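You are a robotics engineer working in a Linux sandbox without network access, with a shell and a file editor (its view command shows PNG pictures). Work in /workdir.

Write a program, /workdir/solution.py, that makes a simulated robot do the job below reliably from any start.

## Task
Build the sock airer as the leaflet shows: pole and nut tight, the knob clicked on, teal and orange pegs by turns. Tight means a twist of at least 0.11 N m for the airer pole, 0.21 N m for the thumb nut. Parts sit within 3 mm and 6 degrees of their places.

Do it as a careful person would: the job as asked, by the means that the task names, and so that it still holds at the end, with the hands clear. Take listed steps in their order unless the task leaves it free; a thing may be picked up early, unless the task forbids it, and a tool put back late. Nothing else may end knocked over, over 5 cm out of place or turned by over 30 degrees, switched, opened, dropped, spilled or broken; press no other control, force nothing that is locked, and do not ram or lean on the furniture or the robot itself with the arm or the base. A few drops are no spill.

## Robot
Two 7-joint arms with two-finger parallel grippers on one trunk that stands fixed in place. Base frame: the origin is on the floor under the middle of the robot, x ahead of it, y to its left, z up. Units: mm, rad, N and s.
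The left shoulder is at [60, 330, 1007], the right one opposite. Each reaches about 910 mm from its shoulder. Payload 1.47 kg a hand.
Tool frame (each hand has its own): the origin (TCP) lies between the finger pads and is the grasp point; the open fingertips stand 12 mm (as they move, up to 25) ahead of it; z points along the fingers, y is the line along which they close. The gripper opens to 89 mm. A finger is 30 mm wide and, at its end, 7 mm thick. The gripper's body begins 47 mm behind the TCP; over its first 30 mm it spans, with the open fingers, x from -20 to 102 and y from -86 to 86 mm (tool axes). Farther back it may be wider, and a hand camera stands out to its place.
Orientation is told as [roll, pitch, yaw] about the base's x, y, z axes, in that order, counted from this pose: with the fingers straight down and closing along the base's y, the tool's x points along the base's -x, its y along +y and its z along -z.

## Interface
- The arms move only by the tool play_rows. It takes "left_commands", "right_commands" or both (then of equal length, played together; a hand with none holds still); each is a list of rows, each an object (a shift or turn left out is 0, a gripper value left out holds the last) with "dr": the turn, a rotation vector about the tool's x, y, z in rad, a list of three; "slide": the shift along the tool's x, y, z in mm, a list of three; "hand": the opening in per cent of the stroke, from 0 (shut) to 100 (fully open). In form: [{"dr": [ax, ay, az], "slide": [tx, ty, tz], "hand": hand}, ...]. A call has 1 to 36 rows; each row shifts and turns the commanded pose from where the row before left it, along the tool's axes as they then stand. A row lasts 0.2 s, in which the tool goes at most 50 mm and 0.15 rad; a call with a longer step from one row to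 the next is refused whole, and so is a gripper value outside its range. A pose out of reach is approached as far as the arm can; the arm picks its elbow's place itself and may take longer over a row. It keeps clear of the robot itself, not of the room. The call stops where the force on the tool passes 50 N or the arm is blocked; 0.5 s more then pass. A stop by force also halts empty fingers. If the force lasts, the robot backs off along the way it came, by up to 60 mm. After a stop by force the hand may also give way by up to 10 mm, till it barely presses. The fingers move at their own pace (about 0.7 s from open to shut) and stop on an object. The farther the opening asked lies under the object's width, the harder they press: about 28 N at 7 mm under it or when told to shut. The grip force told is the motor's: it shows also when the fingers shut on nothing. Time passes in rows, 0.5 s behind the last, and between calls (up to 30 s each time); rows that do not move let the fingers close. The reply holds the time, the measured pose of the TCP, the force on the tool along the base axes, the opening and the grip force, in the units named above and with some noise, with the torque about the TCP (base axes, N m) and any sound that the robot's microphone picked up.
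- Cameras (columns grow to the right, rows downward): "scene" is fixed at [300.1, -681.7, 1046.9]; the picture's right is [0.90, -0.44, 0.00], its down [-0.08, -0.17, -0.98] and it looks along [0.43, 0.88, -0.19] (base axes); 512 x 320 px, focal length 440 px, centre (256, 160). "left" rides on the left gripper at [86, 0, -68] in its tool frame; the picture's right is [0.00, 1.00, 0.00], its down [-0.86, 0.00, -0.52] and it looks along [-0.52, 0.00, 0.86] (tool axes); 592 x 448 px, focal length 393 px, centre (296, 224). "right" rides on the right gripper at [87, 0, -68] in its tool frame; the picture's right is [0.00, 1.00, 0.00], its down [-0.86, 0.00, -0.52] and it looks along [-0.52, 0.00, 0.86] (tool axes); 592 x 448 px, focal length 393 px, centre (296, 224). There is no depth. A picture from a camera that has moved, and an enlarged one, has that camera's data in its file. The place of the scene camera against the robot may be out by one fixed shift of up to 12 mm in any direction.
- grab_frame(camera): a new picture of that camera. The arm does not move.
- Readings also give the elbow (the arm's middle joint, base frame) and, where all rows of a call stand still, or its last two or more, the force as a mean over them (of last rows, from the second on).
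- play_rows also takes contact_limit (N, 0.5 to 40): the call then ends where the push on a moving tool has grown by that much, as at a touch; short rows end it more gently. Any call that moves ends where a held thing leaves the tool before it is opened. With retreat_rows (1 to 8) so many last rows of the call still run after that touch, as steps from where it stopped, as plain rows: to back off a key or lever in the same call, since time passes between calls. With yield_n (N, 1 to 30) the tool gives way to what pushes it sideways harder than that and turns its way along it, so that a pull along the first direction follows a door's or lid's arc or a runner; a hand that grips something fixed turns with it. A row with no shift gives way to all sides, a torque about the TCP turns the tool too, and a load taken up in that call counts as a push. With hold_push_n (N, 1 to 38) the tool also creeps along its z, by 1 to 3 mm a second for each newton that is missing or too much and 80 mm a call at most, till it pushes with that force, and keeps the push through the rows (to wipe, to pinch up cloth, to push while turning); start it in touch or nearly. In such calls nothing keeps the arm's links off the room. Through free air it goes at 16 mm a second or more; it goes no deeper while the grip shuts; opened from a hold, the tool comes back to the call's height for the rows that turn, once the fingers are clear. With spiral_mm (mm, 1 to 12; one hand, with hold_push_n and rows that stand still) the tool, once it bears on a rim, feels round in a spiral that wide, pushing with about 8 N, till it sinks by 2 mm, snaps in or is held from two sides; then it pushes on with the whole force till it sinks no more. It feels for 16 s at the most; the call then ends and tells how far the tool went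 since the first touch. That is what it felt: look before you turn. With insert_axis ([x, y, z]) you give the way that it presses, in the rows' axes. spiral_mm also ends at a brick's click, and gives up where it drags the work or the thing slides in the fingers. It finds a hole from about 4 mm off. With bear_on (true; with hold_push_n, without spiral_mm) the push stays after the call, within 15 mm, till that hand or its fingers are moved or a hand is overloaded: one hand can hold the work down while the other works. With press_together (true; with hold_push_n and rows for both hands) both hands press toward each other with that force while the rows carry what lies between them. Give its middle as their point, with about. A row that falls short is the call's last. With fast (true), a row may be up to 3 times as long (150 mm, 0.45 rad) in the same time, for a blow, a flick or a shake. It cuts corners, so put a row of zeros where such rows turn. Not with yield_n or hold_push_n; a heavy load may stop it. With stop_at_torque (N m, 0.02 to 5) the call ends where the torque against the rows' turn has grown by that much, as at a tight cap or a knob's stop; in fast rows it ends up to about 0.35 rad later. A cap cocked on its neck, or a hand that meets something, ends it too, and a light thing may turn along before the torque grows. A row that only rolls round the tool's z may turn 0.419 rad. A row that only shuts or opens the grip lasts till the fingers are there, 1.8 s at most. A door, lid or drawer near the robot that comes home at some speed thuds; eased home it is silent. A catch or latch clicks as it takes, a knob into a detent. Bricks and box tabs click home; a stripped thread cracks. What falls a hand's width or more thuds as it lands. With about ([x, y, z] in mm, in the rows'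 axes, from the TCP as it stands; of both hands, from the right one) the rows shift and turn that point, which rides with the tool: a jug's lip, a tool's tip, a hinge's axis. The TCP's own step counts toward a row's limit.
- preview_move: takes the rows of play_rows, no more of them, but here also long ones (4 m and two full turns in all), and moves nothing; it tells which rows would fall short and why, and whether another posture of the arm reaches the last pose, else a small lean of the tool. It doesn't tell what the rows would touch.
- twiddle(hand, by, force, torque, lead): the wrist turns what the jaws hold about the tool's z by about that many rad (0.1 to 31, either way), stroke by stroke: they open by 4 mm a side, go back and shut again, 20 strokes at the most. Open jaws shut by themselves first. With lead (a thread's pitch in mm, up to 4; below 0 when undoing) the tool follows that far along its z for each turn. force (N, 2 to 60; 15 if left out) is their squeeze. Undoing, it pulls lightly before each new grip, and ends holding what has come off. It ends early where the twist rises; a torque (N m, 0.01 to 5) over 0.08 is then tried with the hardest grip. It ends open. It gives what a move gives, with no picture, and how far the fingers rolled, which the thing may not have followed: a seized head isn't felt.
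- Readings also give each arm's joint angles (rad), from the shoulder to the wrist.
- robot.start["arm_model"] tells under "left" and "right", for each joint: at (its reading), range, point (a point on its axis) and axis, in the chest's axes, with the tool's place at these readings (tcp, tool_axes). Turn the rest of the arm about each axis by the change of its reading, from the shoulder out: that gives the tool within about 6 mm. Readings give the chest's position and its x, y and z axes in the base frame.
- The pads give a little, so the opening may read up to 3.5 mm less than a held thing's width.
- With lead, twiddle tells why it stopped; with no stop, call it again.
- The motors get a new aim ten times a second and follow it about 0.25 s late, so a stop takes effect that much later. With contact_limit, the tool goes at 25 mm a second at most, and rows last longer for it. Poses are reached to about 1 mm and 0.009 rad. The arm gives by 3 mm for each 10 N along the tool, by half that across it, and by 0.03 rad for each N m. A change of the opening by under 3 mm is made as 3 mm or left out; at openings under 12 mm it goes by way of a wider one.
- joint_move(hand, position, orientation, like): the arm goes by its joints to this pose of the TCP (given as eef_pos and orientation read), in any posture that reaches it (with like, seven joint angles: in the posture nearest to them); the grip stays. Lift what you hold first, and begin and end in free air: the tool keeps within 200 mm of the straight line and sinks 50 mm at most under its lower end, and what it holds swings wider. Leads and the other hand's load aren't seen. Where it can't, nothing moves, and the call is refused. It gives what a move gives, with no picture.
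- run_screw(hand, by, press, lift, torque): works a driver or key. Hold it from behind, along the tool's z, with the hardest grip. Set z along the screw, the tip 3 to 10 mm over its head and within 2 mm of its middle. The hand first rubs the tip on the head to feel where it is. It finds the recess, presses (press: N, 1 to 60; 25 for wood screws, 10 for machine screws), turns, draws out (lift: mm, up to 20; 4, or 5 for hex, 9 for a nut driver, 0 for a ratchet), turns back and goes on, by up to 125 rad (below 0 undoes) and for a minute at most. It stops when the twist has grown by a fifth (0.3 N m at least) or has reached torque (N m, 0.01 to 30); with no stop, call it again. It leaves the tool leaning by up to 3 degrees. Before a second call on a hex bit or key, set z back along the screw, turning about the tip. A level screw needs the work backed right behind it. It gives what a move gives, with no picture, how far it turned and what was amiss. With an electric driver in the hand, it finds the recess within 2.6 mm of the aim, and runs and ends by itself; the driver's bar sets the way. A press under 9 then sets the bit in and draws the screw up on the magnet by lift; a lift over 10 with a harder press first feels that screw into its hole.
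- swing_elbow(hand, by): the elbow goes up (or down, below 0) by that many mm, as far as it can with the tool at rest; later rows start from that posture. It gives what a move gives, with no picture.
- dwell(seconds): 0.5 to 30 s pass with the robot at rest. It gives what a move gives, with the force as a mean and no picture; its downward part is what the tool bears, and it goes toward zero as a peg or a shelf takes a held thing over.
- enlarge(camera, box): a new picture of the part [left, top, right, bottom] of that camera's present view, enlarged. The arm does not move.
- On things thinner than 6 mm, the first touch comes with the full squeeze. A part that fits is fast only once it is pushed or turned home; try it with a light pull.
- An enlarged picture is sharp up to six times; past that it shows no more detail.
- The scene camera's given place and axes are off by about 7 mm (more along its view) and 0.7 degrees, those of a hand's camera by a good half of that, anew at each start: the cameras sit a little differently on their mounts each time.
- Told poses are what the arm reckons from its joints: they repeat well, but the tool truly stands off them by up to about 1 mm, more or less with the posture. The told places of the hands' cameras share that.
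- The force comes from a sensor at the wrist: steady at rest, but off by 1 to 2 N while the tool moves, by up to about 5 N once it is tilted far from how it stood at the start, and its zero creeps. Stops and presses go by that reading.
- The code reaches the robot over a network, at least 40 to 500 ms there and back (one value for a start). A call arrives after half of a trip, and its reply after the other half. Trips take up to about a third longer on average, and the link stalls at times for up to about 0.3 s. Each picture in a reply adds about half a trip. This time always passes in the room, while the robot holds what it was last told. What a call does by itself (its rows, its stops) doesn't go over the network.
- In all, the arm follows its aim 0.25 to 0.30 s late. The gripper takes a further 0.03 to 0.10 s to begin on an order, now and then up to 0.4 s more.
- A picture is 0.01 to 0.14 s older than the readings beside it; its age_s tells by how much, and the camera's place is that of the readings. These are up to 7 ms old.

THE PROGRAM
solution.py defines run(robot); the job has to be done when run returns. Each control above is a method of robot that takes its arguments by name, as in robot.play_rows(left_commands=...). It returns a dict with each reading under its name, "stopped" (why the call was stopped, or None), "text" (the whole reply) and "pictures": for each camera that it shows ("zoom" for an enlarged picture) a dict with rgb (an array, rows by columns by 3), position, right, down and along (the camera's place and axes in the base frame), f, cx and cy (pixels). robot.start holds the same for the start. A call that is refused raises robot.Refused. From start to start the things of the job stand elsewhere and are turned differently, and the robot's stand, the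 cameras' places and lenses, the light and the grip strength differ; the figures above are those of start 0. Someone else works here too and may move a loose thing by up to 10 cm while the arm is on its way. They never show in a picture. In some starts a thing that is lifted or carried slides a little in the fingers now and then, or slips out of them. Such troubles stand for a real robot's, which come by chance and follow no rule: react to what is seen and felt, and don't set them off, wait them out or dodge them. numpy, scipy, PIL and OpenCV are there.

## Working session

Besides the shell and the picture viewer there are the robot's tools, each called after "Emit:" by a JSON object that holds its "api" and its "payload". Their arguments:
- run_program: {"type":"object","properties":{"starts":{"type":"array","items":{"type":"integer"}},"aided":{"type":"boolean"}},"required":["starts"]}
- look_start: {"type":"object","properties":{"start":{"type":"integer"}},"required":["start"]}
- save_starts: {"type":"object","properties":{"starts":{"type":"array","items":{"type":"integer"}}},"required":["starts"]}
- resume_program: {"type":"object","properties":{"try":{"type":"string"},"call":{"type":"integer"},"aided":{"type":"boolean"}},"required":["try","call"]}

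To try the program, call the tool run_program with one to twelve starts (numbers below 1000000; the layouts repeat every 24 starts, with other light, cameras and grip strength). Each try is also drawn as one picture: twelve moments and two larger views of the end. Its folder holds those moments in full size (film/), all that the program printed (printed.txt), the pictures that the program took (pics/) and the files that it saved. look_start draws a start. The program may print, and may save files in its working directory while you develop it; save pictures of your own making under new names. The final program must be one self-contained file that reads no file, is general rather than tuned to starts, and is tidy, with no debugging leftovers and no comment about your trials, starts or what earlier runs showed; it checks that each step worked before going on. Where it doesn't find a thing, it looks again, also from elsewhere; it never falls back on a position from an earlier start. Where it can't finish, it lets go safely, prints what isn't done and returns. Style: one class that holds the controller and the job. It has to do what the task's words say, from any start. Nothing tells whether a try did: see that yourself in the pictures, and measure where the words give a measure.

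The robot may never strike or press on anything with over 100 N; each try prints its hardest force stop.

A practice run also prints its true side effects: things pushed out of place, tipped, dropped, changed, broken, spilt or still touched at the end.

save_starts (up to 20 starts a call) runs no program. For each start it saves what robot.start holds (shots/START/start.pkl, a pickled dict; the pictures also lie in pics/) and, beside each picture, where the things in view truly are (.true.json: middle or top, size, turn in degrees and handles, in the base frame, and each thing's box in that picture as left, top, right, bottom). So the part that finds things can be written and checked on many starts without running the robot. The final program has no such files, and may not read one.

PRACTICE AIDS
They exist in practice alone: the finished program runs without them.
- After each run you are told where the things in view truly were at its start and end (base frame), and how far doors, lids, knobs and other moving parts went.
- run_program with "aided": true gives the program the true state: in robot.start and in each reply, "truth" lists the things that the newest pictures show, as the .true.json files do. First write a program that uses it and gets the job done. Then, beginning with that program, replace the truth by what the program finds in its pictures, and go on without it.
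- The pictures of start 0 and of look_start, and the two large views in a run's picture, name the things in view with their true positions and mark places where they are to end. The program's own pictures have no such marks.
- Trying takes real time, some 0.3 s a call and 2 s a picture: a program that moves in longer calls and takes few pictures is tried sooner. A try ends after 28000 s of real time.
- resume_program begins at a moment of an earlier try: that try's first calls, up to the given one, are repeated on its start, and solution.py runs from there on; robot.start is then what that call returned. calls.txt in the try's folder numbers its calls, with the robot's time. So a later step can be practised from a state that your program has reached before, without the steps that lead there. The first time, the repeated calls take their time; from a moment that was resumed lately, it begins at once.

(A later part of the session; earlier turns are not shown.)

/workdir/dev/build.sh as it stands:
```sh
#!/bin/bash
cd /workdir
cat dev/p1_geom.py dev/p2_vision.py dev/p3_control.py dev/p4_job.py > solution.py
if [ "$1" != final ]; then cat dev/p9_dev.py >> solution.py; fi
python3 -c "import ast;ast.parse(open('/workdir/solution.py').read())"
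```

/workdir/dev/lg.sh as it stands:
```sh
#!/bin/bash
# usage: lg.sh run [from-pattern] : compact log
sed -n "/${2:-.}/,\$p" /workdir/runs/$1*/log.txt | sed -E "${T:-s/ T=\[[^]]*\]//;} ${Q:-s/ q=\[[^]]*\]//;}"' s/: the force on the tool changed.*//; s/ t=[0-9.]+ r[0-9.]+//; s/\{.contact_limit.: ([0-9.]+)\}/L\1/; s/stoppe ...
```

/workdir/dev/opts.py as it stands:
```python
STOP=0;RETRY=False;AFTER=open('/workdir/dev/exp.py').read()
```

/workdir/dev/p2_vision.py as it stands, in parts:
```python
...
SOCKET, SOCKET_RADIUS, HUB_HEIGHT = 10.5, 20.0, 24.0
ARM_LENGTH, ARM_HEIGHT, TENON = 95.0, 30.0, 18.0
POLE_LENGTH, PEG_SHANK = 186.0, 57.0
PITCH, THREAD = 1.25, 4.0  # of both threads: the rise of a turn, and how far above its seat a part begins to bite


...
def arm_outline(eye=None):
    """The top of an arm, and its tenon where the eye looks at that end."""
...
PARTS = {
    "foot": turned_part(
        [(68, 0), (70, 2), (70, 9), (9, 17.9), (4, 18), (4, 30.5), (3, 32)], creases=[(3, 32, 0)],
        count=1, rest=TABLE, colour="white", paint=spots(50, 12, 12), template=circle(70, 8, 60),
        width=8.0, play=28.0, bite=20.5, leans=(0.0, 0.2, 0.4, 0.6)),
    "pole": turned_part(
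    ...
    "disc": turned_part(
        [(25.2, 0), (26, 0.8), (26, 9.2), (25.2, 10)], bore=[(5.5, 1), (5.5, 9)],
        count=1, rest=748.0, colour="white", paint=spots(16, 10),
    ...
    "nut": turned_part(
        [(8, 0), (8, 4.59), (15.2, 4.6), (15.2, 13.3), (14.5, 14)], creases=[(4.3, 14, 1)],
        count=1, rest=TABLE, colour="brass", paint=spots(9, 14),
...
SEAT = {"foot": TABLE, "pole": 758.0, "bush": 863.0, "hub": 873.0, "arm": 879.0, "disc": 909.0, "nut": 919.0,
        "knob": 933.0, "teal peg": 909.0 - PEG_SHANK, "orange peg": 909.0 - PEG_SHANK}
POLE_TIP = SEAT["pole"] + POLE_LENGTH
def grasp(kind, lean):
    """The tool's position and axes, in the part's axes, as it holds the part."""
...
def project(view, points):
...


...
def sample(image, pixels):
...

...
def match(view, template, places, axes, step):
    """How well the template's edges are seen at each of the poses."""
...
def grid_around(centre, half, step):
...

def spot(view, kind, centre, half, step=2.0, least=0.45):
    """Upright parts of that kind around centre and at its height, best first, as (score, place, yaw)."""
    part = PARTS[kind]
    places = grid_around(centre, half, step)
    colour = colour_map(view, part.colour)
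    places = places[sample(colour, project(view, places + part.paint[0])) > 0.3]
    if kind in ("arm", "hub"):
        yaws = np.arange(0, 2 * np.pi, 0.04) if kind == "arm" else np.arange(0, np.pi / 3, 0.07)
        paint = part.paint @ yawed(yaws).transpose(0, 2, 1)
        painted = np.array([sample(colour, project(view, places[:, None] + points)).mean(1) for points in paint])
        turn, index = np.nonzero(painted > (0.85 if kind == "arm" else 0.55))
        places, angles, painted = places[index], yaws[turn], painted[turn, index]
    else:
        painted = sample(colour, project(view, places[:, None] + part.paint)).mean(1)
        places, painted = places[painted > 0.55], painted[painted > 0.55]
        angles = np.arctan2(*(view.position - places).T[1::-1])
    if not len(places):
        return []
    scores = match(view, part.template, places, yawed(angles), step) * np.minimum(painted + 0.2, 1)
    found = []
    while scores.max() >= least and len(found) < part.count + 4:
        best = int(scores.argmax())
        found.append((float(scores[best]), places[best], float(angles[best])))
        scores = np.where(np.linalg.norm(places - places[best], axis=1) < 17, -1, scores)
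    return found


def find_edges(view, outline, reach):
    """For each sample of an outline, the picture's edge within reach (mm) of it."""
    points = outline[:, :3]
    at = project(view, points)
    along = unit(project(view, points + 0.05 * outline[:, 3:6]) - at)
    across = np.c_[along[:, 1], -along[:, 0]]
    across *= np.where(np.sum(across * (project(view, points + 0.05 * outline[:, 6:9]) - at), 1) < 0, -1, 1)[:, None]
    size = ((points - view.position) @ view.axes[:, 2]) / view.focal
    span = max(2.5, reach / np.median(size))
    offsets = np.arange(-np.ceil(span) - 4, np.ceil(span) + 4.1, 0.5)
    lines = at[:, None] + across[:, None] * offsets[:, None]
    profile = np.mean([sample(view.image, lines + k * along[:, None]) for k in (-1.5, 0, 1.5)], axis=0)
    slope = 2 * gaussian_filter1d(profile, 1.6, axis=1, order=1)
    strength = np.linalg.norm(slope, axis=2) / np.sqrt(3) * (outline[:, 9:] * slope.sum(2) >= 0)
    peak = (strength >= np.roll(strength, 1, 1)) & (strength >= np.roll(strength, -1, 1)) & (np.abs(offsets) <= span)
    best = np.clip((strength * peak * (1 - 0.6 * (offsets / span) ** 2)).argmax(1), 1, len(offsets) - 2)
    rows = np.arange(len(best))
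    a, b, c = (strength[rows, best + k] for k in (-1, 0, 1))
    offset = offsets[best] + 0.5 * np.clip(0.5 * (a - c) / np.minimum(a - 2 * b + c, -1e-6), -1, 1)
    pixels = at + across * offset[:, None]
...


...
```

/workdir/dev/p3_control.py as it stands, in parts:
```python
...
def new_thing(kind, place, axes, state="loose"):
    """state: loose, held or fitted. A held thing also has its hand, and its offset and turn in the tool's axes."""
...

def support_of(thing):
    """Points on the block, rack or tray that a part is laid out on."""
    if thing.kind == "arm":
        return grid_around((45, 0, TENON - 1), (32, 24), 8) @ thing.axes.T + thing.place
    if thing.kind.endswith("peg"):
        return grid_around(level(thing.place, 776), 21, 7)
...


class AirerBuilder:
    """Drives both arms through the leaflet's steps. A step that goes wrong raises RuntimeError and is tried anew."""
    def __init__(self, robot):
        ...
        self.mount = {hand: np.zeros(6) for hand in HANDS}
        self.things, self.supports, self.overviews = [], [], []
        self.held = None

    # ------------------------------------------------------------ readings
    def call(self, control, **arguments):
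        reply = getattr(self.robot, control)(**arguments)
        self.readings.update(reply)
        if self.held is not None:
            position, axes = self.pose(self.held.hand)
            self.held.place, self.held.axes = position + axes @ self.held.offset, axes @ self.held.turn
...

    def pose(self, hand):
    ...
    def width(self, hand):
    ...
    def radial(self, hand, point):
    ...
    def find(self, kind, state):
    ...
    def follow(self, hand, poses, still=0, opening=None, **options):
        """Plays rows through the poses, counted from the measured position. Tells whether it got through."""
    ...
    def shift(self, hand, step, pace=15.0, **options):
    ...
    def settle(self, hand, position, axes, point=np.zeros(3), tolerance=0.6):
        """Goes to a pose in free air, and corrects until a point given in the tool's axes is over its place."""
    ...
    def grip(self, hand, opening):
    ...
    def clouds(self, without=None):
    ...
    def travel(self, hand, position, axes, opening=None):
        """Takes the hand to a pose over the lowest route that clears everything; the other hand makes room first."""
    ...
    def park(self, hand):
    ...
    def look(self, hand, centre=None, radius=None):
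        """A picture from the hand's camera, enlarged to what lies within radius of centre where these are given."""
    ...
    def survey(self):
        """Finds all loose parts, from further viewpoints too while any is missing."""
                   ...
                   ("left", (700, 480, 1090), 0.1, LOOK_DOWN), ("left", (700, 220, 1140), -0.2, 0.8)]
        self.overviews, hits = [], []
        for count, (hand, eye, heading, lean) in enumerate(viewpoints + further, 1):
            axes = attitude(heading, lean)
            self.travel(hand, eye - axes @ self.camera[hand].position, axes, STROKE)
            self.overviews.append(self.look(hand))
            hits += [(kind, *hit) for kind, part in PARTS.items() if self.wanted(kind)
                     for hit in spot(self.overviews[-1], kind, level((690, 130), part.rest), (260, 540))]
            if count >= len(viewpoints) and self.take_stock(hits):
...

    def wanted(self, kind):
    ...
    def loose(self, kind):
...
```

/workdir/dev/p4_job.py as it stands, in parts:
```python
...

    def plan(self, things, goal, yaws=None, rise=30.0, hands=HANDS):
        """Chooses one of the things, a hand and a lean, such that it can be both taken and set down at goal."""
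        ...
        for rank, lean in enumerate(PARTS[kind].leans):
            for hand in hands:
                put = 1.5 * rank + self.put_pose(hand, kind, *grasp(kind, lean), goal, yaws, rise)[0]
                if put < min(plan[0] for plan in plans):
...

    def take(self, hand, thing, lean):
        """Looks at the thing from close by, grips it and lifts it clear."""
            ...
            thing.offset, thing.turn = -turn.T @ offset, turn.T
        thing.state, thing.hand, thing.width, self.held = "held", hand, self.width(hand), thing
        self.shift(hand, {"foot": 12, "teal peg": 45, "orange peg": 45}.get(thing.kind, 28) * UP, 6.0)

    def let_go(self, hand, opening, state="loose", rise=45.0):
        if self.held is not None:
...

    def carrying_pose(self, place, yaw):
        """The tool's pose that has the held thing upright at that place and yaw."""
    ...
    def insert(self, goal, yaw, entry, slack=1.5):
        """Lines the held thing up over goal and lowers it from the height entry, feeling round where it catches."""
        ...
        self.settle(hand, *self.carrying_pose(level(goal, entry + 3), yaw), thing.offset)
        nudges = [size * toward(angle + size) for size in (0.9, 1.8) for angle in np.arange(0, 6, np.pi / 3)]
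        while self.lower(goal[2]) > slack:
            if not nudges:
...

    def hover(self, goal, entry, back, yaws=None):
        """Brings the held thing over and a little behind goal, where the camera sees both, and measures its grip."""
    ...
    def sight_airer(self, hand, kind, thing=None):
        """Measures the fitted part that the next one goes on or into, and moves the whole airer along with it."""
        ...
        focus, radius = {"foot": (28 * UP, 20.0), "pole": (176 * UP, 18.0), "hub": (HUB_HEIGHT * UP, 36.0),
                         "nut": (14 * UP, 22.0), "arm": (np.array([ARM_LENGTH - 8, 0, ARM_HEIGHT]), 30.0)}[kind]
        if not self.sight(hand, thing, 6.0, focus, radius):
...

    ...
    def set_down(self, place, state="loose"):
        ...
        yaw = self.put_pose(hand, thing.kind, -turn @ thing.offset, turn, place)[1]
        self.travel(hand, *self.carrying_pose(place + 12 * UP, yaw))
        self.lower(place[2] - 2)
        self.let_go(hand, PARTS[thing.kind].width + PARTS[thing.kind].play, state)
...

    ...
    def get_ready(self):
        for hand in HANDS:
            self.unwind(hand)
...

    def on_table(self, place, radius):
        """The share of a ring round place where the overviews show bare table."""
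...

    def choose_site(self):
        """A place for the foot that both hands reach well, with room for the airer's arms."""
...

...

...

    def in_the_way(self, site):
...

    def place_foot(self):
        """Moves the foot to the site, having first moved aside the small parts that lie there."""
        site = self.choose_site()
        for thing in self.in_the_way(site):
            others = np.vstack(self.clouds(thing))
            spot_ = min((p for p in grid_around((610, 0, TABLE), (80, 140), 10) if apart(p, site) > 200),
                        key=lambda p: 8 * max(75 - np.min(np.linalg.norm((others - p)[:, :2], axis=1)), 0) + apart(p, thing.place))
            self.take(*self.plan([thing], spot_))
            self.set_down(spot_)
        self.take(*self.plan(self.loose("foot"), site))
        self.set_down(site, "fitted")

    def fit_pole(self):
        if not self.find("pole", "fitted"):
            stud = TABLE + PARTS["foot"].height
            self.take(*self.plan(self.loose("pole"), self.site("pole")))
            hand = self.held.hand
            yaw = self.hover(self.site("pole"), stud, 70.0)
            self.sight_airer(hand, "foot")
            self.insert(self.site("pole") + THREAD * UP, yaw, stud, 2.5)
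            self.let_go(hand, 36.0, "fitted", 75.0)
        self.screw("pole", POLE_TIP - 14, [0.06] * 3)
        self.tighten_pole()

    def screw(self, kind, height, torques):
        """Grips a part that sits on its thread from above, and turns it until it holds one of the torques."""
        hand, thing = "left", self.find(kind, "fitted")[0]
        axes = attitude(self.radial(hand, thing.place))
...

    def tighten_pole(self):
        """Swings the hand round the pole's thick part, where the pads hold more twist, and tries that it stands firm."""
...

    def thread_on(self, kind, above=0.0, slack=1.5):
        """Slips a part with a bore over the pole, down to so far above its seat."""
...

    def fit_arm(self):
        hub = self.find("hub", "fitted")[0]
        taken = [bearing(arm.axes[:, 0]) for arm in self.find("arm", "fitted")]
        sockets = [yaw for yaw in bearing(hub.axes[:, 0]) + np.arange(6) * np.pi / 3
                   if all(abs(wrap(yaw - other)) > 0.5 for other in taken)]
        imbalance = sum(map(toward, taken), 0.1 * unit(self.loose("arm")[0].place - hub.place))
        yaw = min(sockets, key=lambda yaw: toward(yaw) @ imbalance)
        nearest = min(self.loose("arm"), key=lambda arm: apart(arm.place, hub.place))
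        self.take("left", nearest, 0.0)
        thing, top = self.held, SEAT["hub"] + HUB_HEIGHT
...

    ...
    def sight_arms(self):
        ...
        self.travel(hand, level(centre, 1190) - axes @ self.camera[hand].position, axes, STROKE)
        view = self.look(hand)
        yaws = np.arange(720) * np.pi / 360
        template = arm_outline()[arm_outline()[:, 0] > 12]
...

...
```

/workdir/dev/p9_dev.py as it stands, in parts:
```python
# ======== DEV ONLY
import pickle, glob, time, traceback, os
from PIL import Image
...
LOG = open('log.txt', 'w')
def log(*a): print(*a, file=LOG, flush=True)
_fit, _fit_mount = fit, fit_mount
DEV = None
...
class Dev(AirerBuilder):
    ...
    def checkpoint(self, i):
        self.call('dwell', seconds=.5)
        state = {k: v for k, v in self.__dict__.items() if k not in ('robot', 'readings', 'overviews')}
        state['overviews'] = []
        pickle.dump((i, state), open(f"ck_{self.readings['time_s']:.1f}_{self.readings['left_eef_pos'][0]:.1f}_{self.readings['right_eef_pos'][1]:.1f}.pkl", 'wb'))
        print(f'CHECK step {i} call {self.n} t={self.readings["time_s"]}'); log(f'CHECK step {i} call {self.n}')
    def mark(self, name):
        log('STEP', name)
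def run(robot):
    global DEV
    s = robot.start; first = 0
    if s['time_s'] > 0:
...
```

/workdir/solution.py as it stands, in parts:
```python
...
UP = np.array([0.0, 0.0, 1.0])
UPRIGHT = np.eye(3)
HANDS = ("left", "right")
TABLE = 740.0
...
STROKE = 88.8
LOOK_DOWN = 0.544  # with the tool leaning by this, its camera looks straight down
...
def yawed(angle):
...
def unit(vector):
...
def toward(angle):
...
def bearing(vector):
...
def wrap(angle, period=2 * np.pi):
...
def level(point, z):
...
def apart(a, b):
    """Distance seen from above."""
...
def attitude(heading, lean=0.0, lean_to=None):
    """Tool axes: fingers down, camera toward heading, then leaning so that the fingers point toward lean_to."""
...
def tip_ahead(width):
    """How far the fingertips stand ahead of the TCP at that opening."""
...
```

View /tmp/m.png

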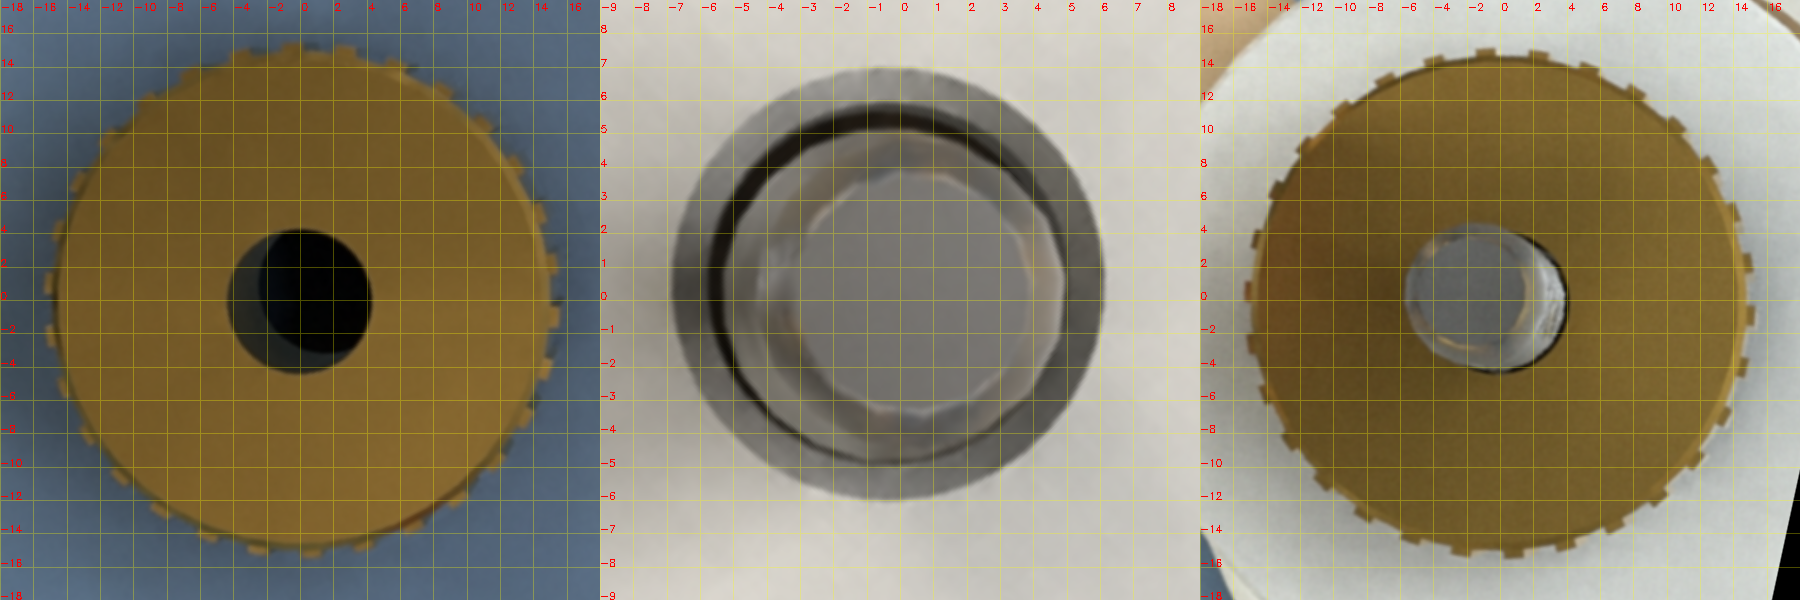

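```bash
cd /workdir && python3 - <<'EOF'
p='dev/p2_vision.py'; s=open(p).read()
s=s.replace('''[(8, 0), (8, 4.59), (15.2, 4.6), (15.2, 13.3), (14.5, 14)], creases=[(4.3, 14, 1)],''','''[(8, 0), (8, 4.59), (14.9, 4.6), (14.9, 13.4), (14.3, 14)], bore=[(4.3, 0), (4.3, 14)],''')
s=s.replace('''(26, 9.2), (25.2, 10)], bore=[(5.5, 1), (5.5, 9)],''','''(26, 9.2), (25.2, 10)], bore=[(5.5, 1), (5.5, 9)], creases=[(6.5, 10, 0)],''')
s=s.replace('''PITCH, THREAD = 1.25, 4.0  # of both threads: the rise of a turn, and how far above its seat a part begins to bite
''','''PITCH = 1.25
THREAD = {"pole": 3.5, "nut": 7.5}  # how far above its seat a threaded part rests before it is turned
PEGS = ("orange peg", "teal peg")
''')
s=s.replace('"knob": 933.0','"knob": 935.0')
s=s.replace("places = places[sample(colour, project(view, places + part.paint[0])) > 0.3]","places = places[sample(colour, project(view, places[:, None] + part.paint[:2])).max(1) > 0.3]")
open(p,'w').write(s)

p='dev/p3_control.py'; s=open(p).read()
s=s.replace('''        self.things, self.supports, self.overviews = [], [], []
        self.held = None
''','''        self.things, self.supports = [], []
        self.held = None
        self.clicked = False
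''')
s=s.replace('''        self.readings.update(reply)
''','''        self.readings.update(reply)
        self.clicked |= "snap" in reply["text"] or "click" in reply["text"]
''')
s=s.replace('''        self.overviews, hits = [], []
''','''        hits = []
''').replace('''            self.overviews.append(self.look(hand))
''','''            view = self.look(hand)
''').replace("spot(self.overviews[-1], kind","spot(view, kind")
s=s.replace('thing.kind.endswith("peg")','thing.kind in PEGS')
open(p,'w').write(s)

p='dev/p4_job.py'; s=open(p).read()
a=s.index('    def on_table(self'); b=s.index('    def choose_site(self')
s=s[:a]+s[b:]
s=s.replace('''        nudges = [size * toward(angle + size) for size in (0.9, 1.8) for angle in np.arange(0, 6, np.pi / 3)]
''','''        nudges = [toward(k * 0.8 * np.pi) for k in range(5)]
''')
s=s.replace('''        thing.state, thing.hand, thing.width, self.held = "held", hand, self.width(hand), thing
''','''        thing.state, thing.hand, thing.width, thing.home, self.held = "held", hand, self.width(hand), thing.place, thing
''')
s=s.replace('''    def let_go(self''','''    def fetch(self, kind, goal, rise=30.0):
        """Takes a loose part of that kind for goal, unless one is in hand already. Returns it and the hand."""
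        if self.held is not None and self.held.kind != kind:
            self.set_down(self.held.home)
        if self.held is None:
            self.take(*self.plan(self.loose(kind), goal, rise))
        return self.held, self.held.hand

    def let_go(self''')
s=s.replace("def plan(self, things, goal, yaws=None, rise=30.0, hands=HANDS):","def plan(self, things, goal, rise=30.0):").replace("for hand in hands:","for hand in HANDS:").replace("*grasp(kind, lean), goal, yaws, rise)[0]","*grasp(kind, lean), goal, None, rise)[0]")
s=s.replace('''                         "nut": (14 * UP, 22.0),''','''                         "disc": (10 * UP, 32.0), "nut": (14 * UP, 22.0),
                        ''')
s=s.replace('''        self.travel(hand, *self.carrying_pose(place + 12 * UP, yaw))
''','''        self.travel(hand, *self.carrying_pose(place + (12 if place[2] == TABLE else 40) * UP, yaw))
''')
a=s.index('    def place_foot(self')
s=s[:a]+'''    def place_foot(self):
        """Moves the foot to the site, having first moved aside the small parts that lie there."""
        if self.held is not None:
            self.set_down(self.held.home)
        site = self.choose_site()
        for thing in self.in_the_way(site):
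            others = np.vstack(self.clouds(thing))[:, :2]
            aside = min((place for place in grid_around((610, 0, TABLE), (80, 140), 10) if apart(place, site) > 200),
                        key=lambda place: apart(place, thing.place) + 8 * max(
                            75 - np.linalg.norm(others - place[:2], axis=1).min(), 0))
            self.take(*self.plan([thing], aside))
            self.set_down(aside)
        self.fetch("foot", site)
        self.set_down(site, "fitted")

    def fit_pole(self):
        if not self.find("pole", "fitted"):
            stud = TABLE + PARTS["foot"].height
            _, hand = self.fetch("pole", self.site("pole"))
            yaw = self.hover(self.site("pole"), stud, 70.0)
            self.sight_airer(hand, "foot")
            self.insert(self.site("pole") + THREAD["pole"] * UP, yaw, stud, 3.5)
            self.let_go(hand, 36.0, "fitted", 75.0)
        self.screw("pole", POLE_TIP - 14, [0.06] * 4)
        self.tighten_pole()

'''+s[s.index('    def screw(self'):s.index('    def thread_on(self')]+'''    def thread_on(self, kind, target="pole", slack=2.5):
        """Slips a part with a bore over the pole, lining it up by the fitted part that is named as target."""
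        goal = self.site(kind) + THREAD.get(kind, 0.0) * UP
        thing, hand = self.fetch(kind, goal, POLE_TIP - goal[2] + 8)
        yaws = self.radial("left", goal) + np.pi / 6 + np.arange(6) * np.pi / 3 if kind == "hub" else None
        yaw = self.hover(goal, POLE_TIP, PARTS[kind].radius + (32 if target == "disc" else 20), yaws)
        goal = level(self.sight_airer(hand, target).place, goal[2])
        self.insert(goal, yaw, POLE_TIP, slack)
        self.let_go(hand, thing.width + 10, "fitted", POLE_TIP - goal[2] + 20)
        thing.place, thing.axes = goal, yawed(yaw)

    def fit_arm(self):
        """Puts an arm into the free socket that keeps the loose hub best balanced."""
        hand, hub, top = "left", self.find("hub", "fitted")[0], SEAT["hub"] + HUB_HEIGHT
        if self.held is None:
            self.take(hand, min(self.loose("arm"), key=lambda arm: apart(arm.place, hub.place)), 0.0)
        thing, before = self.held, bearing(hub.axes[:, 0])
        taken = [bearing(arm.axes[:, 0]) for arm in self.find("arm", "fitted")]
        sockets = [yaw for yaw in before + np.arange(6) * np.pi / 3 if all(abs(wrap(yaw - other)) > 0.5 for other in taken)]
        imbalance = sum(map(toward, taken), 0.1 * unit(thing.place - hub.place))
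        yaw = min(sockets, key=lambda yaw: toward(yaw) @ imbalance)
        self.hover(self.site("arm") + SOCKET_RADIUS * toward(yaw), top, 27.0, [yaw])
        turned = wrap(bearing(self.sight_airer(hand, "hub").axes[:, 0]) - before)
        for arm in self.find("arm", "fitted"):
            arm.axes = yawed(turned) @ arm.axes
            arm.place = self.site("arm") + SOCKET_RADIUS * arm.axes[:, 0]
        goal = self.site("arm") + SOCKET_RADIUS * toward(yaw + turned)
        self.insert(goal, yaw + turned, top, 3.0)
        self.let_go(hand, 20.0, "fitted", 50.0)
        thing.place, thing.axes = goal, yawed(yaw + turned)

    def fit_arms(self):
        while len(self.find("arm", "fitted")) < 6:
            self.fit_arm()
            if len(self.find("arm", "fitted")) == 6:
                self.inspect()

    def fit_nut(self):
        if not self.find("nut", "fitted"):
            self.thread_on("nut", "disc", 3.5)
        height = SEAT["nut"] + THREAD["nut"] + 3 + tip_ahead(PARTS["nut"].width)
        self.screw("nut", height, [0.32] * 4 + [0.28, 0.25])
        self.inspect()

    def fit_knob(self):
        """Sets the knob on the pole's tip and presses it with shut fingers until it is heard to click."""
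        if not self.find("knob", "fitted"):
            self.clicked = False
            self.thread_on("knob", "nut", 5.0)
        hand, top = "left", self.site("knob") + (PARTS["knob"].height + tip_ahead(0.0)) * UP
        axes = attitude(self.radial(hand, top))
        self.travel(hand, top + 20 * UP, axes, 0.0)
        self.settle(hand, top + 10 * UP, axes)
        touched = not self.shift(hand, -16 * UP, 1.5, contact_limit=4.0)
        for force in (20.0, 30.0, 38.0) if touched else ():
            self.follow(hand, [(self.pose(hand)[0], self.aim[hand])], still=12, hold_push_n=force)
            if self.clicked:
                break
        self.shift(hand, 50 * UP)
        if not (touched and self.clicked):
            raise RuntimeError("the knob doesn't click on")

    def fit_peg(self):
        """Puts a peg into the next free eye round the airer, of the other colour than the one before it."""
        arms = sorted(self.find("arm", "fitted"), key=lambda arm: bearing(arm.axes[:, 0]))
        fitted = [next((kind for kind in PEGS for peg in self.find(kind, "fitted") if apart(peg.place, eye_of(arm)) < 30), None)
                  for arm in arms]
        index = min((k for k in range(6) if fitted[k] is None), key=lambda k: fitted[k - 1] is None)
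        arm, kind = arms[index], PEGS[fitted[index - 1] == PEGS[0]]
        top = SEAT[kind] + PEG_SHANK
        thing, hand = self.fetch(kind, level(eye_of(arm), SEAT[kind]), PEG_SHANK + 10)
        yaw = self.hover(level(eye_of(arm), SEAT[kind]), top, 45.0)
        goal = level(eye_of(self.sight_airer(hand, "arm", arm)), SEAT[kind])
        self.insert(goal, yaw, top, 3.0)
        self.let_go(hand, thing.width + 10, "fitted", 40.0)
        thing.place, thing.axes = goal, UPRIGHT

    def fit_pegs(self):
        while any(self.wanted(kind) for kind in PEGS) or self.held is not None:
            self.fit_peg()
            if not any(self.wanted(kind) for kind in PEGS):
                self.inspect()

    # ------------------------------------------------------------ checking and recovering

    def inspect(self):
        """Looks down on the airer to see where it stands, how it is turned and which arms and pegs it has."""
        hand = "right" if self.held is not None and self.held.hand == "left" else "left"
        for height, back in ((1190, 0), (1190, 0), (1230, 60)):
            axes = attitude(self.radial(hand, self.site("foot")), LOOK_DOWN)
            eye = level(self.site("foot"), height) - back * unit(level(axes[:, 0], 0))
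            self.travel(hand, eye - axes @ self.camera[hand].position, axes, STROKE)
            view = self.look(hand)
            hits = spot(view, "foot", self.site("foot"), 160, least=0.35)
            moved = hits[0][1] - self.site("foot") if hits else None
            if hits and np.linalg.norm(moved) > 3.5:
                for thing in self.things:
                    thing.place = thing.place + moved * (thing.state == "fitted")
            if hits and np.linalg.norm(moved) < 30:
                break
        else:
            raise RuntimeError("the airer can't be made out")
        if self.find("hub", "fitted"):
            self.things = [t for t in self.things if t.state != "fitted" or t.kind not in PEGS + ("arm",)]
            for yaw in arm_yaws(view, self.site("arm")):
                arm = new_thing("arm", self.site("arm") + SOCKET_RADIUS * toward(yaw), yawed(yaw), "fitted")
                self.find("hub", "fitted")[0].axes = arm.axes
                self.things += [arm] + [new_thing(kind, level(eye_of(arm), SEAT[kind]), UPRIGHT, "fitted") for kind in PEGS
                                        if spot(view, kind, level(eye_of(arm), SEAT[kind]), 6, least=0.3)]

    def draw_clear(self):
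        """Lifts both hands straight out of whatever they are at, and parks them."""
        for hand in sorted(HANDS, key=lambda hand: self.pose(hand)[0][2]):
            self.aim[hand] = self.pose(hand)[1]
            if self.pose(hand)[0][2] < 1040:
                if self.held is None or self.held.hand != hand:
                    self.grip(hand, self.width(hand) + 10)
                self.shift(hand, (1050 - self.pose(hand)[0][2]) * UP, 10.0)
            self.park(hand)

    def recover(self):
        self.draw_clear()
        if self.find("foot", "fitted"):
            self.inspect()
        if self.held is None:
            self.survey()

    def attempt(self, name, step):
        """Tries a step until it works, for as long as the tries get further. Tells whether it was done."""
        failures, progress = 0, None
        while failures < 4:
            try:
                if progress is not None:
                    self.recover()
                step()
                return True
            except (RuntimeError, self.robot.Refused) as setback:
                print(f"Setback while trying to {name}: {setback}.")
                fitted = sum(thing.state == "fitted" for thing in self.things)
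                failures = 1 if progress is None or fitted > progress else failures + 1
                progress = max(fitted, progress or 0)
        return False

    def put_back(self):
        self.draw_clear()
        if self.held is not None:
            self.set_down(self.held.home)
            self.draw_clear()

    def steps(self):
        return [("find the parts", self.get_ready), ("place the foot", self.place_foot), ("screw on the pole", self.fit_pole),
                ("fit the bush", lambda: self.thread_on("bush")), ("fit the hub", lambda: self.thread_on("hub")),
                ("fit the arms", self.fit_arms), ("fit the disc", lambda: self.thread_on("disc")),
                ("screw on the nut", self.fit_nut), ("click on the knob", self.fit_knob), ("fit the pegs", self.fit_pegs)]

    def build(self):
        steps = self.steps()
        while steps and self.attempt(*steps[0]):
            steps.pop(0)
        self.attempt("clear the hands", self.put_back)
        print("Not done: " + ", ".join(name for name, _ in steps) + "." if steps else "The sock airer is built.")


def run(robot):
    AirerBuilder(robot).build()
'''
open(p,'w').write(s)

p='dev/p2_vision.py'; s=open(p).read()
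s=s.replace('''def find_edges(view''','''def arm_yaws(view, centre):
    """The directions in which fitted arms are seen round centre."""
    yaws = np.linspace(0, 2 * np.pi, 720, endpoint=False)
    template = arm_outline()[arm_outline()[:, 0] > 12]
    scores = match(view, template, centre + SOCKET_RADIUS * yawed(yaws)[:, :, 0], yawed(yaws), 2.5).reshape(6, -1)
    best = np.square(np.maximum(scores, 0)).sum(0).argmax()
    return yaws.reshape(6, -1)[scores[:, best] > 0.4, best]


def find_edges(view''')
open(p,'w').write(s)
p='dev/p3_control.py'; s=open(p).read()
s=s.replace('''def support_of(thing)''','''def eye_of(arm):
    return arm.place + ARM_LENGTH * arm.axes[:, 0]


def support_of(thing)''')
open(p,'w').write(s)

p='dev/p9_dev.py'; s=open(p).read()
s=s.replace("if k not in ('robot', 'readings', 'overviews')}\n        state['overviews'] = []\n","if k not in ('robot', 'readings')}\n")
s=s.replace("    def mark(self, name):\n        log('STEP', name)\n",'''    def fit_arm(self):
        super().fit_arm(); self.checkpoint(self.step)
    def fit_peg(self):
        super().fit_peg(); self.checkpoint(self.step)
    def inspect(self):
        super().inspect(); log('   INSPECT', self.site('foot'), [(t.kind, round(np.degrees(bearing(t.place-self.site('foot'))))) for t in self.things if t.state == 'fitted' and t.kind in PEGS+('arm',)])
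    def recover(self):
        log('RECOVER', traceback.format_exc()[-300:] if sys.exc_info()[0] else ''); super().recover()
''')
s=s.replace("import pickle, glob,","import sys, pickle, glob,")
s=s.replace("        print(f'CHECK step {i} call {self.n} t={self.readings[\"time_s\"]}'); log(","        log(")
s=s.replace('''            log('STEP', name)
            DEV.attempt(name, step) if RETRY else step()
            DEV.checkpoint(i+1)
''','''            log('STEP', name); DEV.step = i
            if not RETRY: step()
            elif not DEV.attempt(name, step):
                print('FAILED', name); break
            DEV.checkpoint(i+1)
        if STOP > 20: DEV.attempt('clear', DEV.put_back)
''')
s=s.replace("def log(*a): print(*a, file=LOG, flush=True)","_print = print\ndef log(*a): _print(*a, file=LOG, flush=True)\ndef print(*a): _print(*a); log('PRINT', *a)")
open(p,'w').write(s)
EOF
echo "STOP=99;RETRY=True;AFTER=''" > dev/opts.py; dev/build.sh; python3 -m pyflakes solution.py 2>/dev/null | head; nproc
```

```text
2
```

```bash
cd /workdir && python3 - <<'EOF'
p='dev/p2_vision.py'; s=open(p).read()
s=s.replace('''def arm_yaws(view, centre):
    """The directions in which fitted arms are seen round centre."""''','''def arm_yaws(view, centre, least):
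    """The directions in which fitted arms are seen round centre, with at least that score."""''').replace("scores[:, best] > 0.4, best]","scores[:, best] > least, best]")
open(p,'w').write(s)
p='dev/p4_job.py'; s=open(p).read()
s=s.replace('''arm_yaws(view, self.site("arm")):''','''arm_yaws(view, self.site("arm"), -1.0 if self.find("disc", "fitted") else 0.4):''')
open(p,'w').write(s)
EOF
dev/build.sh
```

```text
(no output)
```

Emit:
{"api": "run_program", "payload": {"starts": [24,25,26,27]}}

```text
start 24: the program ran to its end; ended at 731 s after 317 calls; force stops 0; side effects: none; picture: runs/027_start24/film.png
truly, at the start (base frame, mm): airer foot middle [732.0, 185.0, 756.0], turned -97.0 degrees; bearing bush middle [795.0, -60.0, 753.0], turned -78.0 degrees; airer hub middle [614.0, -10.0, 752.0], turned -104.0 degrees; airer arm middle [555.0, 367.0, 762.0], turned -86.0 degrees; dolly peg middle [650.0, -127.0, 781.0], turned -106.0 degrees; airer arm middle [597.0, 370.0, 762.0], turned -86.0 degrees; dolly peg middle [639.0, -165.0, 781.0], turned -106.0 degrees; airer arm middle [639.0, 372.0, 762.0], turned -86.0 degrees; dolly peg middle [628.0, -204.0, 781.0], turned -106.0 degrees; airer arm middle [681.0, 375.0, 762.0], turned -86.0 degrees; dolly peg middle [689.0, -137.0, 781.0], turned -106.0 degrees; airer arm middle [723.0, 378.0, 762.0], turned -86.0 degrees; dolly peg middle [678.0, -176.0, 781.0], turned -106.0 degrees; airer arm middle [765.0, 381.0, 762.0], turned -86.0 degrees; dolly peg middle [667.0, -214.0, 781.0], turned -106.0 degrees; clamp disc middle [781.0, 4.0, 753.0], turned -78.0 degrees
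truly, at the end (base frame, mm): airer foot middle [621.0, 189.0, 756.0], turned -98.0 degrees; bearing bush middle [620.0, 189.0, 868.0], turned -58.0 degrees; airer hub middle [621.0, 190.0, 885.0], turned -106.0 degrees; airer arm middle [670.0, 139.0, 892.0], turned -46.0 degrees; dolly peg middle [650.0, -127.0, 781.0], turned -106.0 degrees; airer arm middle [602.0, 122.0, 892.0], turned -106.0 degrees; dolly peg middle [639.0, -165.0, 781.0], turned -106.0 degrees; airer arm middle [640.0, 258.0, 892.0], turned 74.0 degrees; airer arm middle [572.0, 241.0, 892.0], turned 134.0 degrees; dolly peg middle [689.0, -137.0, 781.0], turned -106.0 degrees; airer arm middle [552.0, 172.0, 892.0], turned -166.0 degrees; dolly peg middle [678.0, -176.0, 781.0], turned -106.0 degrees; airer arm middle [689.0, 207.0, 892.0], turned 14.0 degrees; clamp disc middle [781.0, 4.0, 753.0], turned -78.0 degrees; airer pole middle [621.0, 189.0, 851.0], turned -50.0 degrees; thumb nut middle [531.0, -79.0, 747.0], turned -115.0 degrees
Setback while trying to fit the arms: the airer can't be made out.
Setback while trying to fit the arms: the airer can't be made out.
Setback while trying to fit the arms: the airer can't be made out.
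Setback while trying to fit the arms: the airer can't be made out.
FAILED fit the arms
real 549 cpu 25

start 25: the program ran to its end; ended at 1397 s after 466 calls; force stops 0; side effects: none; picture: runs/027_start25/film.png
truly, at the start (base frame, mm): airer foot middle [713.0, 174.0, 756.0], turned -121.0 degrees; bearing bush middle [803.0, -143.0, 753.0], turned -73.0 degrees; airer hub middle [650.0, -17.0, 752.0], turned -90.0 degrees; airer arm middle [543.0, 414.0, 762.0], turned -99.0 degrees; dolly peg middle [651.0, -112.0, 781.0], turned -92.0 degrees; airer arm middle [585.0, 407.0, 762.0], turned -99.0 degrees; dolly peg middle [650.0, -152.0, 781.0], turned -92.0 degrees; airer arm middle [626.0, 401.0, 762.0], turned -99.0 degrees; dolly peg middle [649.0, -192.0, 781.0], turned -92.0 degrees; airer arm middle [668.0, 394.0, 762.0], turned -99.0 degrees; dolly peg middle [691.0, -114.0, 781.0], turned -92.0 degrees; airer arm middle [709.0, 388.0, 762.0], turned -99.0 degrees; dolly peg middle [690.0, -154.0, 781.0], turned -92.0 degrees; airer arm middle [751.0, 381.0, 762.0], turned -99.0 degrees; dolly peg middle [689.0, -194.0, 781.0], turned -92.0 degrees; clamp disc middle [784.0, -81.0, 753.0], turned -73.0 degrees
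truly, at the end (base frame, mm): airer foot middle [611.0, 201.0, 756.0], turned -120.0 degrees; bearing bush middle [612.0, 200.0, 868.0], turned -94.0 degrees; airer hub middle [612.0, 200.0, 885.0], turned -43.0 degrees; airer arm middle [544.0, 179.0, 894.0], turned -163.0 degrees; dolly peg middle [528.0, 278.0, 890.0], turned -53.0 degrees; airer arm middle [664.0, 152.0, 894.0], turned -42.0 degrees; dolly peg middle [637.0, 312.0, 890.0], turned -28.0 degrees; airer arm middle [596.0, 131.0, 894.0], turned -103.0 degrees; dolly peg middle [587.0, 87.0, 889.0], turned -49.0 degrees; airer arm middle [627.0, 268.0, 895.0], turned 77.0 degrees; dolly peg middle [697.0, 122.0, 889.0], turned -101.0 degrees; airer arm middle [560.0, 248.0, 895.0], turned 137.0 degrees; dolly peg middle [721.0, 234.0, 890.0], turned -62.0 degrees; airer arm middle [678.0, 221.0, 895.0], turned 18.0 degrees; dolly peg middle [501.0, 166.0, 889.0], turned -74.0 degrees; clamp disc middle [611.0, 200.0, 914.0], turned -118.0 degrees
real 1263 cpu 26

start 26: the program ran to its end; ended at 1330 s after 502 calls; force stops 0; side effects: none; picture: runs/027_start26/film.png
truly, at the start (base frame, mm): airer foot middle [762.0, 229.0, 756.0], turned -56.0 degrees; bearing bush middle [825.0, -53.0, 753.0], turned -75.0 degrees; airer hub middle [618.0, 45.0, 752.0], turned -58.0 degrees; airer arm middle [547.0, 449.0, 762.0], turned -90.0 degrees; dolly peg middle [678.0, -131.0, 781.0], turned -80.0 degrees; airer arm middle [588.0, 449.0, 762.0], turned -90.0 degrees; dolly peg middle [685.0, -170.0, 781.0], turned -80.0 degrees; airer arm middle [630.0, 449.0, 762.0], turned -90.0 degrees; dolly peg middle [692.0, -210.0, 781.0], turned -80.0 degrees; airer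 arm middle [672.0, 448.0, 762.0], turned -90.0 degrees; dolly peg middle [717.0, -124.0, 781.0], turned -80.0 degrees; airer arm middle [714.0, 448.0, 762.0], turned -90.0 degrees; dolly peg middle [724.0, -163.0, 781.0], turned -80.0 degrees; airer arm middle [756.0, 448.0, 762.0], turned -90.0 degrees; dolly peg middle [731.0, -202.0, 781.0], turned -80.0 degrees; clamp disc middle [809.0, 10.0, 753.0], turned -75.0 degrees
truly, at the end (base frame, mm): airer foot middle [610.0, 200.0, 756.0], turned -66.0 degrees; bearing bush middle [610.0, 199.0, 868.0], turned -86.0 degrees; airer hub middle [609.0, 200.0, 885.0], turned -43.0 degrees; airer arm middle [661.0, 151.0, 894.0], turned -43.0 degrees; dolly peg middle [720.0, 231.0, 889.0], turned -85.0 degrees; airer arm middle [626.0, 268.0, 894.0], turned 77.0 degrees; dolly peg middle [694.0, 121.0, 889.0], turned -51.0 degrees; airer arm middle [593.0, 131.0, 894.0], turned -103.0 degrees; dolly peg middle [583.0, 88.0, 889.0], turned -78.0 degrees; airer arm middle [559.0, 248.0, 894.0], turned 136.0 degrees; dolly peg middle [636.0, 311.0, 889.0], turned -12.0 degrees; airer arm middle [542.0, 180.0, 895.0], turned -163.0 degrees; dolly peg middle [527.0, 278.0, 888.0], turned -32.0 degrees; airer arm middle [677.0, 219.0, 894.0], turned 16.0 degrees; dolly peg middle [500.0, 167.0, 890.0], turned -77.0 degrees; clamp disc middle [610.0, 200.0, 914.0], turned -82.0 degrees
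Setback while trying to place the foot: the fingers missed the foot.
real 1212 cpu 35

start 27: the program ran to its end; ended at 391 s after 167 calls; force stops 0; side effects: none; picture: runs/027_start27/film.png
truly, at the start (base frame, mm): airer foot middle [718.0, 206.0, 756.0], turned -59.0 degrees; bearing bush middle [825.0, -120.0, 753.0], turned -95.0 degrees; airer hub middle [677.0, 36.0, 752.0], turned -72.0 degrees; airer arm middle [577.0, 430.0, 762.0], turned -98.0 degrees; dolly peg middle [650.0, -104.0, 781.0], turned -56.0 degrees; airer arm middle [618.0, 424.0, 762.0], turned -98.0 degrees; dolly peg middle [673.0, -137.0, 781.0], turned -56.0 degrees; airer arm middle [660.0, 419.0, 762.0], turned -98.0 degrees; dolly peg middle [695.0, -171.0, 781.0], turned -56.0 degrees; airer arm middle [702.0, 413.0, 762.0], turned -98.0 degrees; dolly peg middle [684.0, -82.0, 781.0], turned -56.0 degrees; airer arm middle [743.0, 407.0, 762.0], turned -98.0 degrees; dolly peg middle [706.0, -115.0, 781.0], turned -56.0 degrees; airer arm middle [785.0, 402.0, 762.0], turned -98.0 degrees; dolly peg middle [728.0, -148.0, 781.0], turned -56.0 degrees; clamp disc middle [830.0, -55.0, 753.0], turned -95.0 degrees
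truly, at the end (base frame, mm): airer foot middle [610.0, 190.0, 756.0], turned -59.0 degrees; bearing bush middle [825.0, -120.0, 753.0], turned -95.0 degrees; airer hub middle [677.0, 36.0, 752.0], turned -72.0 degrees; airer arm middle [577.0, 430.0, 762.0], turned -98.0 degrees; dolly peg middle [650.0, -104.0, 781.0], turned -56.0 degrees; airer arm middle [618.0, 424.0, 762.0], turned -98.0 degrees; dolly peg middle [673.0, -137.0, 781.0], turned -56.0 degrees; airer arm middle [660.0, 419.0, 762.0], turned -98.0 degrees; dolly peg middle [695.0, -171.0, 781.0], turned -56.0 degrees; airer arm middle [702.0, 413.0, 762.0], turned -98.0 degrees; dolly peg middle [684.0, -82.0, 781.0], turned -56.0 degrees; airer arm middle [743.0, 407.0, 762.0], turned -98.0 degrees; dolly peg middle [706.0, -115.0, 781.0], turned -56.0 degrees; airer arm middle [785.0, 402.0, 762.0], turned -98.0 degrees; dolly peg middle [728.0, -148.0, 781.0], turned -56.0 degrees; clamp disc middle [830.0, -56.0, 753.0], turned -95.0 degrees
Setback while trying to screw on the pole: the airer's pole isn't where it was.
Setback while trying to screw on the pole: the airer's pole isn't where it was.
Setback while trying to screw on the pole: the airer's pole isn't where it was.
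Setback while trying to screw on the pole: the airer's pole isn't where it was.
FAILED screw on the pole
real 253 cpu 34
```

```bash
cd /workdir
dev/lg.sh 027_start27 "STEP screw on the pole" | head -34; echo; dev/lg.sh 027_start26 "STEP place the foot" | head -24; echo; grep -h INSPECT runs/027*/log.txt | cut -c1-250; ls runs/027_start24/pics | tail -22 | grep png | tr '\n' ' '
```

```text
STEP screw on the pole
 TAKE right pole [ 820. -184. 748.] 0.65
#79 play_23 l p=[539.4, 559.6, 1080.8] F=[0.1, 0.2, 0.1] w=36.0 
#80 play_20 r p=[815.8, -185.9, 972.2] F=[0.3, 0.2, 0.6] w=88.9 
 FIT #81 pole sup=0.76 at [ 819.55 -185.43 748. ] d=[-0.45 -1.43 0. ] turn=[0. 0. 0.] z=[0. 0.]
#82 play_1 r p=[816.0, -185.6, 972.3] F=[0.6, 0.0, 0.1] w=36.4 
#83 play_5 r p=[814.9, -186.3, 921.5] F=[0.6, 0.1, 0.2] w=36.4 
#84 play_3 r p=[815.0, -186.2, 922.8] F=[0.5, 0.2, 0.1] w=36.4 
#85 play_9 r p=[815.3, -186.9, 897.0] F=[0.8, 0.2, 0.4] w=36.4 L5.0 
#86 play_1 r p=[814.8, -186.0, 897.6] F=[0.5, 0.3, 0.1] w=9.4 
#87 play_5 r p=[815.0, -185.8, 926.2] F=[0.6, 0.0, -1.1] w=9.4 held=[ 819.79 -185.46 776.6 ] 
#88 play_28 r p=[555.7, 139.3, 930.3] F=[0.8, 0.2, -0.9] w=9.4 held=[559.11 142.43 780.69] 
 FIT #90 pole sup=0.67 at [566.99 149.13 780.98] d=[7.78 6.7 0.18] turn=[ 35.38 -43.71 -3.37] z=[-42.65 -36.45]
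 FIT #91 foot sup=0.85 at [610.26 189.78 740. ] d=[-0.22 -0.55 0. ] turn=[0. 0. 0.] z=[0. 0.]
#92 play_4 r p=[605.8, 185.3, 931.3] F=[0.5, 0.0, -0.8] w=9.4 held=[610.81 190.11 781.29] 
#93 play_3 r p=[605.6, 185.1, 924.5] F=[0.7, 0.5, -0.8] w=9.4 held=[610.61 189.91 774.49] 
#94 play_10 r p=[606.0, 185.7, 922.1] F=[0.9, 0.7, 0.6] w=9.4 held=[611.21 190.73 772.1 ] L6.0 stop 7
#95 play_1 r p=[606.1, 185.3, 923.6] F=[0.4, 0.1, -1.0] w=9.4 held=[611.11 190.11 773.59] 
#96 play_1 r p=[605.8, 185.3, 924.1] F=[0.5, 0.3, -1.2] w=9.4 held=[610.81 190.11 774.09] 
#97 play_10 r p=[606.4, 185.7, 922.0] F=[0.7, 0.7, 0.4] w=9.4 held=[611.45 190.9 772. ] L6.0 stop 7
#98 play_1 r p=[605.3, 185.0, 923.2] F=[0.8, 0.3, -1.1] w=9.4 held=[610.09 189.6 773.17] 
#99 play_1 r p=[605.4, 185.2, 923.7] F=[0.8, 0.3, -1.0] w=9.4 held=[610.32 190.1 773.69] 
#100 play_10 r p=[605.6, 186.5, 922.1] F=[1.1, 1.0, 0.5] w=9.4 held=[610.82 191.52 772.1 ] L6.0 stop 7
#101 play_1 r p=[604.9, 185.8, 923.6] F=[0.8, 0.5, -1.2] w=9.4 held=[609.91 190.61 773.59] 
#102 play_1 r p=[605.9, 184.2, 924.7] F=[0.7, 0.4, -0.9] w=9.4 held=[610.91 189.01 774.69] 
#103 play_11 r p=[606.2, 184.0, 908.5] F=[0.7, 0.2, -1.0] w=9.4 held=[611.21 188.81 758.49] L6.0 
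#104 play_1 r p=[606.0, 183.9, 909.3] F=[0.5, 0.0, 1.8] w=36.0 
#105 play_10 r p=[605.5, 184.1, 984.1] F=[0.6, 0.3, 0.1] w=36.0 
#106 play_27 r p=[539.5, -499.8, 1080.9] F=[0.7, 0.3, 0.3] w=36.0 
#107 play_18 l p=[582.0, 196.1, 994.6] F=[0.1, 0.1, -0.2] w=39.9 
 FIT #109 pole sup=0.06 at [617.26 185.58 758.49] d=[ 6.06 -3.23 0. ] turn=[0. 0. 0.] z=[-0.67 -2.29]
PRINT Setback while trying to screw on the pole: the airer's pole isn't where it was.
RECOVER 
#110 play_1 l p=[582.1, 196.1, 994.7] F=[0.0, 0.2, 0.0] w=50.0 

STEP place the foot
 TAKE left foot [764. 230. 740.] 0.2
#55 play_21 r p=[540.0, -500.1, 1079.3] F=[-0.2, 0.1, -0.5] w=88.8 
#56 play_23 l p=[763.7, 231.2, 862.3] F=[-0.1, -0.4, -0.2] w=88.8 
 FIT #57 foot sup=0.72 at [762.97 229.94 740. ] d=[-1.03 -0.06 0. ] turn=[0. 0. 0.] z=[0. 0.]
#58 play_1 l p=[763.8, 231.2, 862.6] F=[-0.1, -0.5, -0.2] w=35.5 
#59 play_5 l p=[762.6, 230.5, 807.7] F=[0.1, -0.4, -0.2] w=35.5 
#60 play_7 l p=[762.7, 230.3, 787.6] F=[-0.2, -0.3, 0.0] w=35.5 L5.0 
#61 play_1 l p=[762.8, 230.2, 787.8] F=[-0.2, -0.3, 0.1] w=0.0 
#62 play_1 l p=[762.8, 230.3, 787.8] F=[-0.2, -0.2, 0.0] w=36.0 
#63 play_6 l p=[762.3, 230.5, 832.8] F=[0.2, 0.0, -0.1] w=36.0 
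PRINT Setback while trying to place the foot: the fingers missed the foot.
RECOVER 
#64 play_1 l p=[762.3, 230.5, 833.1] F=[-0.2, -0.3, -0.1] w=46.1 
#65 play_22 l p=[763.3, 230.2, 1050.2] F=[-0.4, -0.3, 0.2] w=46.1 
#66 play_17 l p=[539.1, 559.1, 1081.6] F=[-0.2, -0.3, -0.2] w=46.1 
#67 play_18 l p=[583.5, 140.9, 1045.4] F=[-0.2, 0.0, -0.4] w=88.8 
#69 play_12 l p=[599.2, 379.5, 1057.2] F=[-0.3, -0.1, -0.5] w=88.8 
#71 play_13 l p=[540.4, 559.6, 1081.1] F=[-0.2, -0.4, -0.2] w=88.8 
#72 play_18 r p=[617.5, -56.7, 1055.8] F=[-0.1, -0.2, -0.6] w=88.8 
#74 play_11 r p=[689.7, -170.8, 978.8] F=[-0.1, -0.3, -0.7] w=88.8 
 STOCK True [('nut', 626, -70), ('teal peg', 678, -130), ('foot', 708, 270), ('disc', 810, 10), ('knob', 686, -24), ('orange peg', 718, -124), ('teal peg', 726, -162), ('orange peg', 686, -168), ('tea
 TAKE left foot [708. 270. 740.] 0.0
#76 play_21 r p=[539.7, -500.3, 1079.4] F=[-0.1, 0.4, -0.7] w=88.8 

   INSPECT [611.03 199.33 740.  ] [('arm', 18), ('arm', 77), ('arm', 138), ('arm', -162), ('arm', -103), ('arm', -42)]
   INSPECT [610.87 199.67 740.  ] [('arm', 18), ('arm', 77), ('arm', 138), ('arm', -162), ('arm', -103), ('arm', -42)]
   INSPECT [610.7 199.7 740. ] [('arm', 17), ('teal peg', 17), ('arm', 77), ('orange peg', 77), ('arm', 137), ('teal peg', 137), ('arm', -163), ('orange peg', -163), ('arm', -103), ('teal peg', -103), ('arm', -43), ('orange peg', -43)]
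   INSPECT [610.09 200.28 740.  ] [('arm', 15), ('arm', 75), ('arm', 135), ('arm', -165), ('arm', -105), ('arm', -45)]
   INSPECT [610.57 200.16 740.  ] [('arm', 17), ('arm', 77), ('arm', 137), ('arm', -163), ('arm', -103), ('arm', -43)]
   INSPECT [610.43 200.12 740.  ] [('arm', 17), ('teal peg', 17), ('arm', 77), ('orange peg', 77), ('arm', 137), ('teal peg', 137), ('arm', -163), ('orange peg', -163), ('arm', -103), ('teal peg', -103), ('arm', -43), ('orange peg', -43)]
   INSPECT [610.26 189.78 740.  ] []
   INSPECT [610.26 189.78 740.  ] []
   INSPECT [610.26 189.78 740.  ] []
335_left.png 338_left.png 341_left.png 343_left.png 345_left.png 348_left.png 349_left.png 351_left.png 354_left.png 355_left.png 357_left.png 
```

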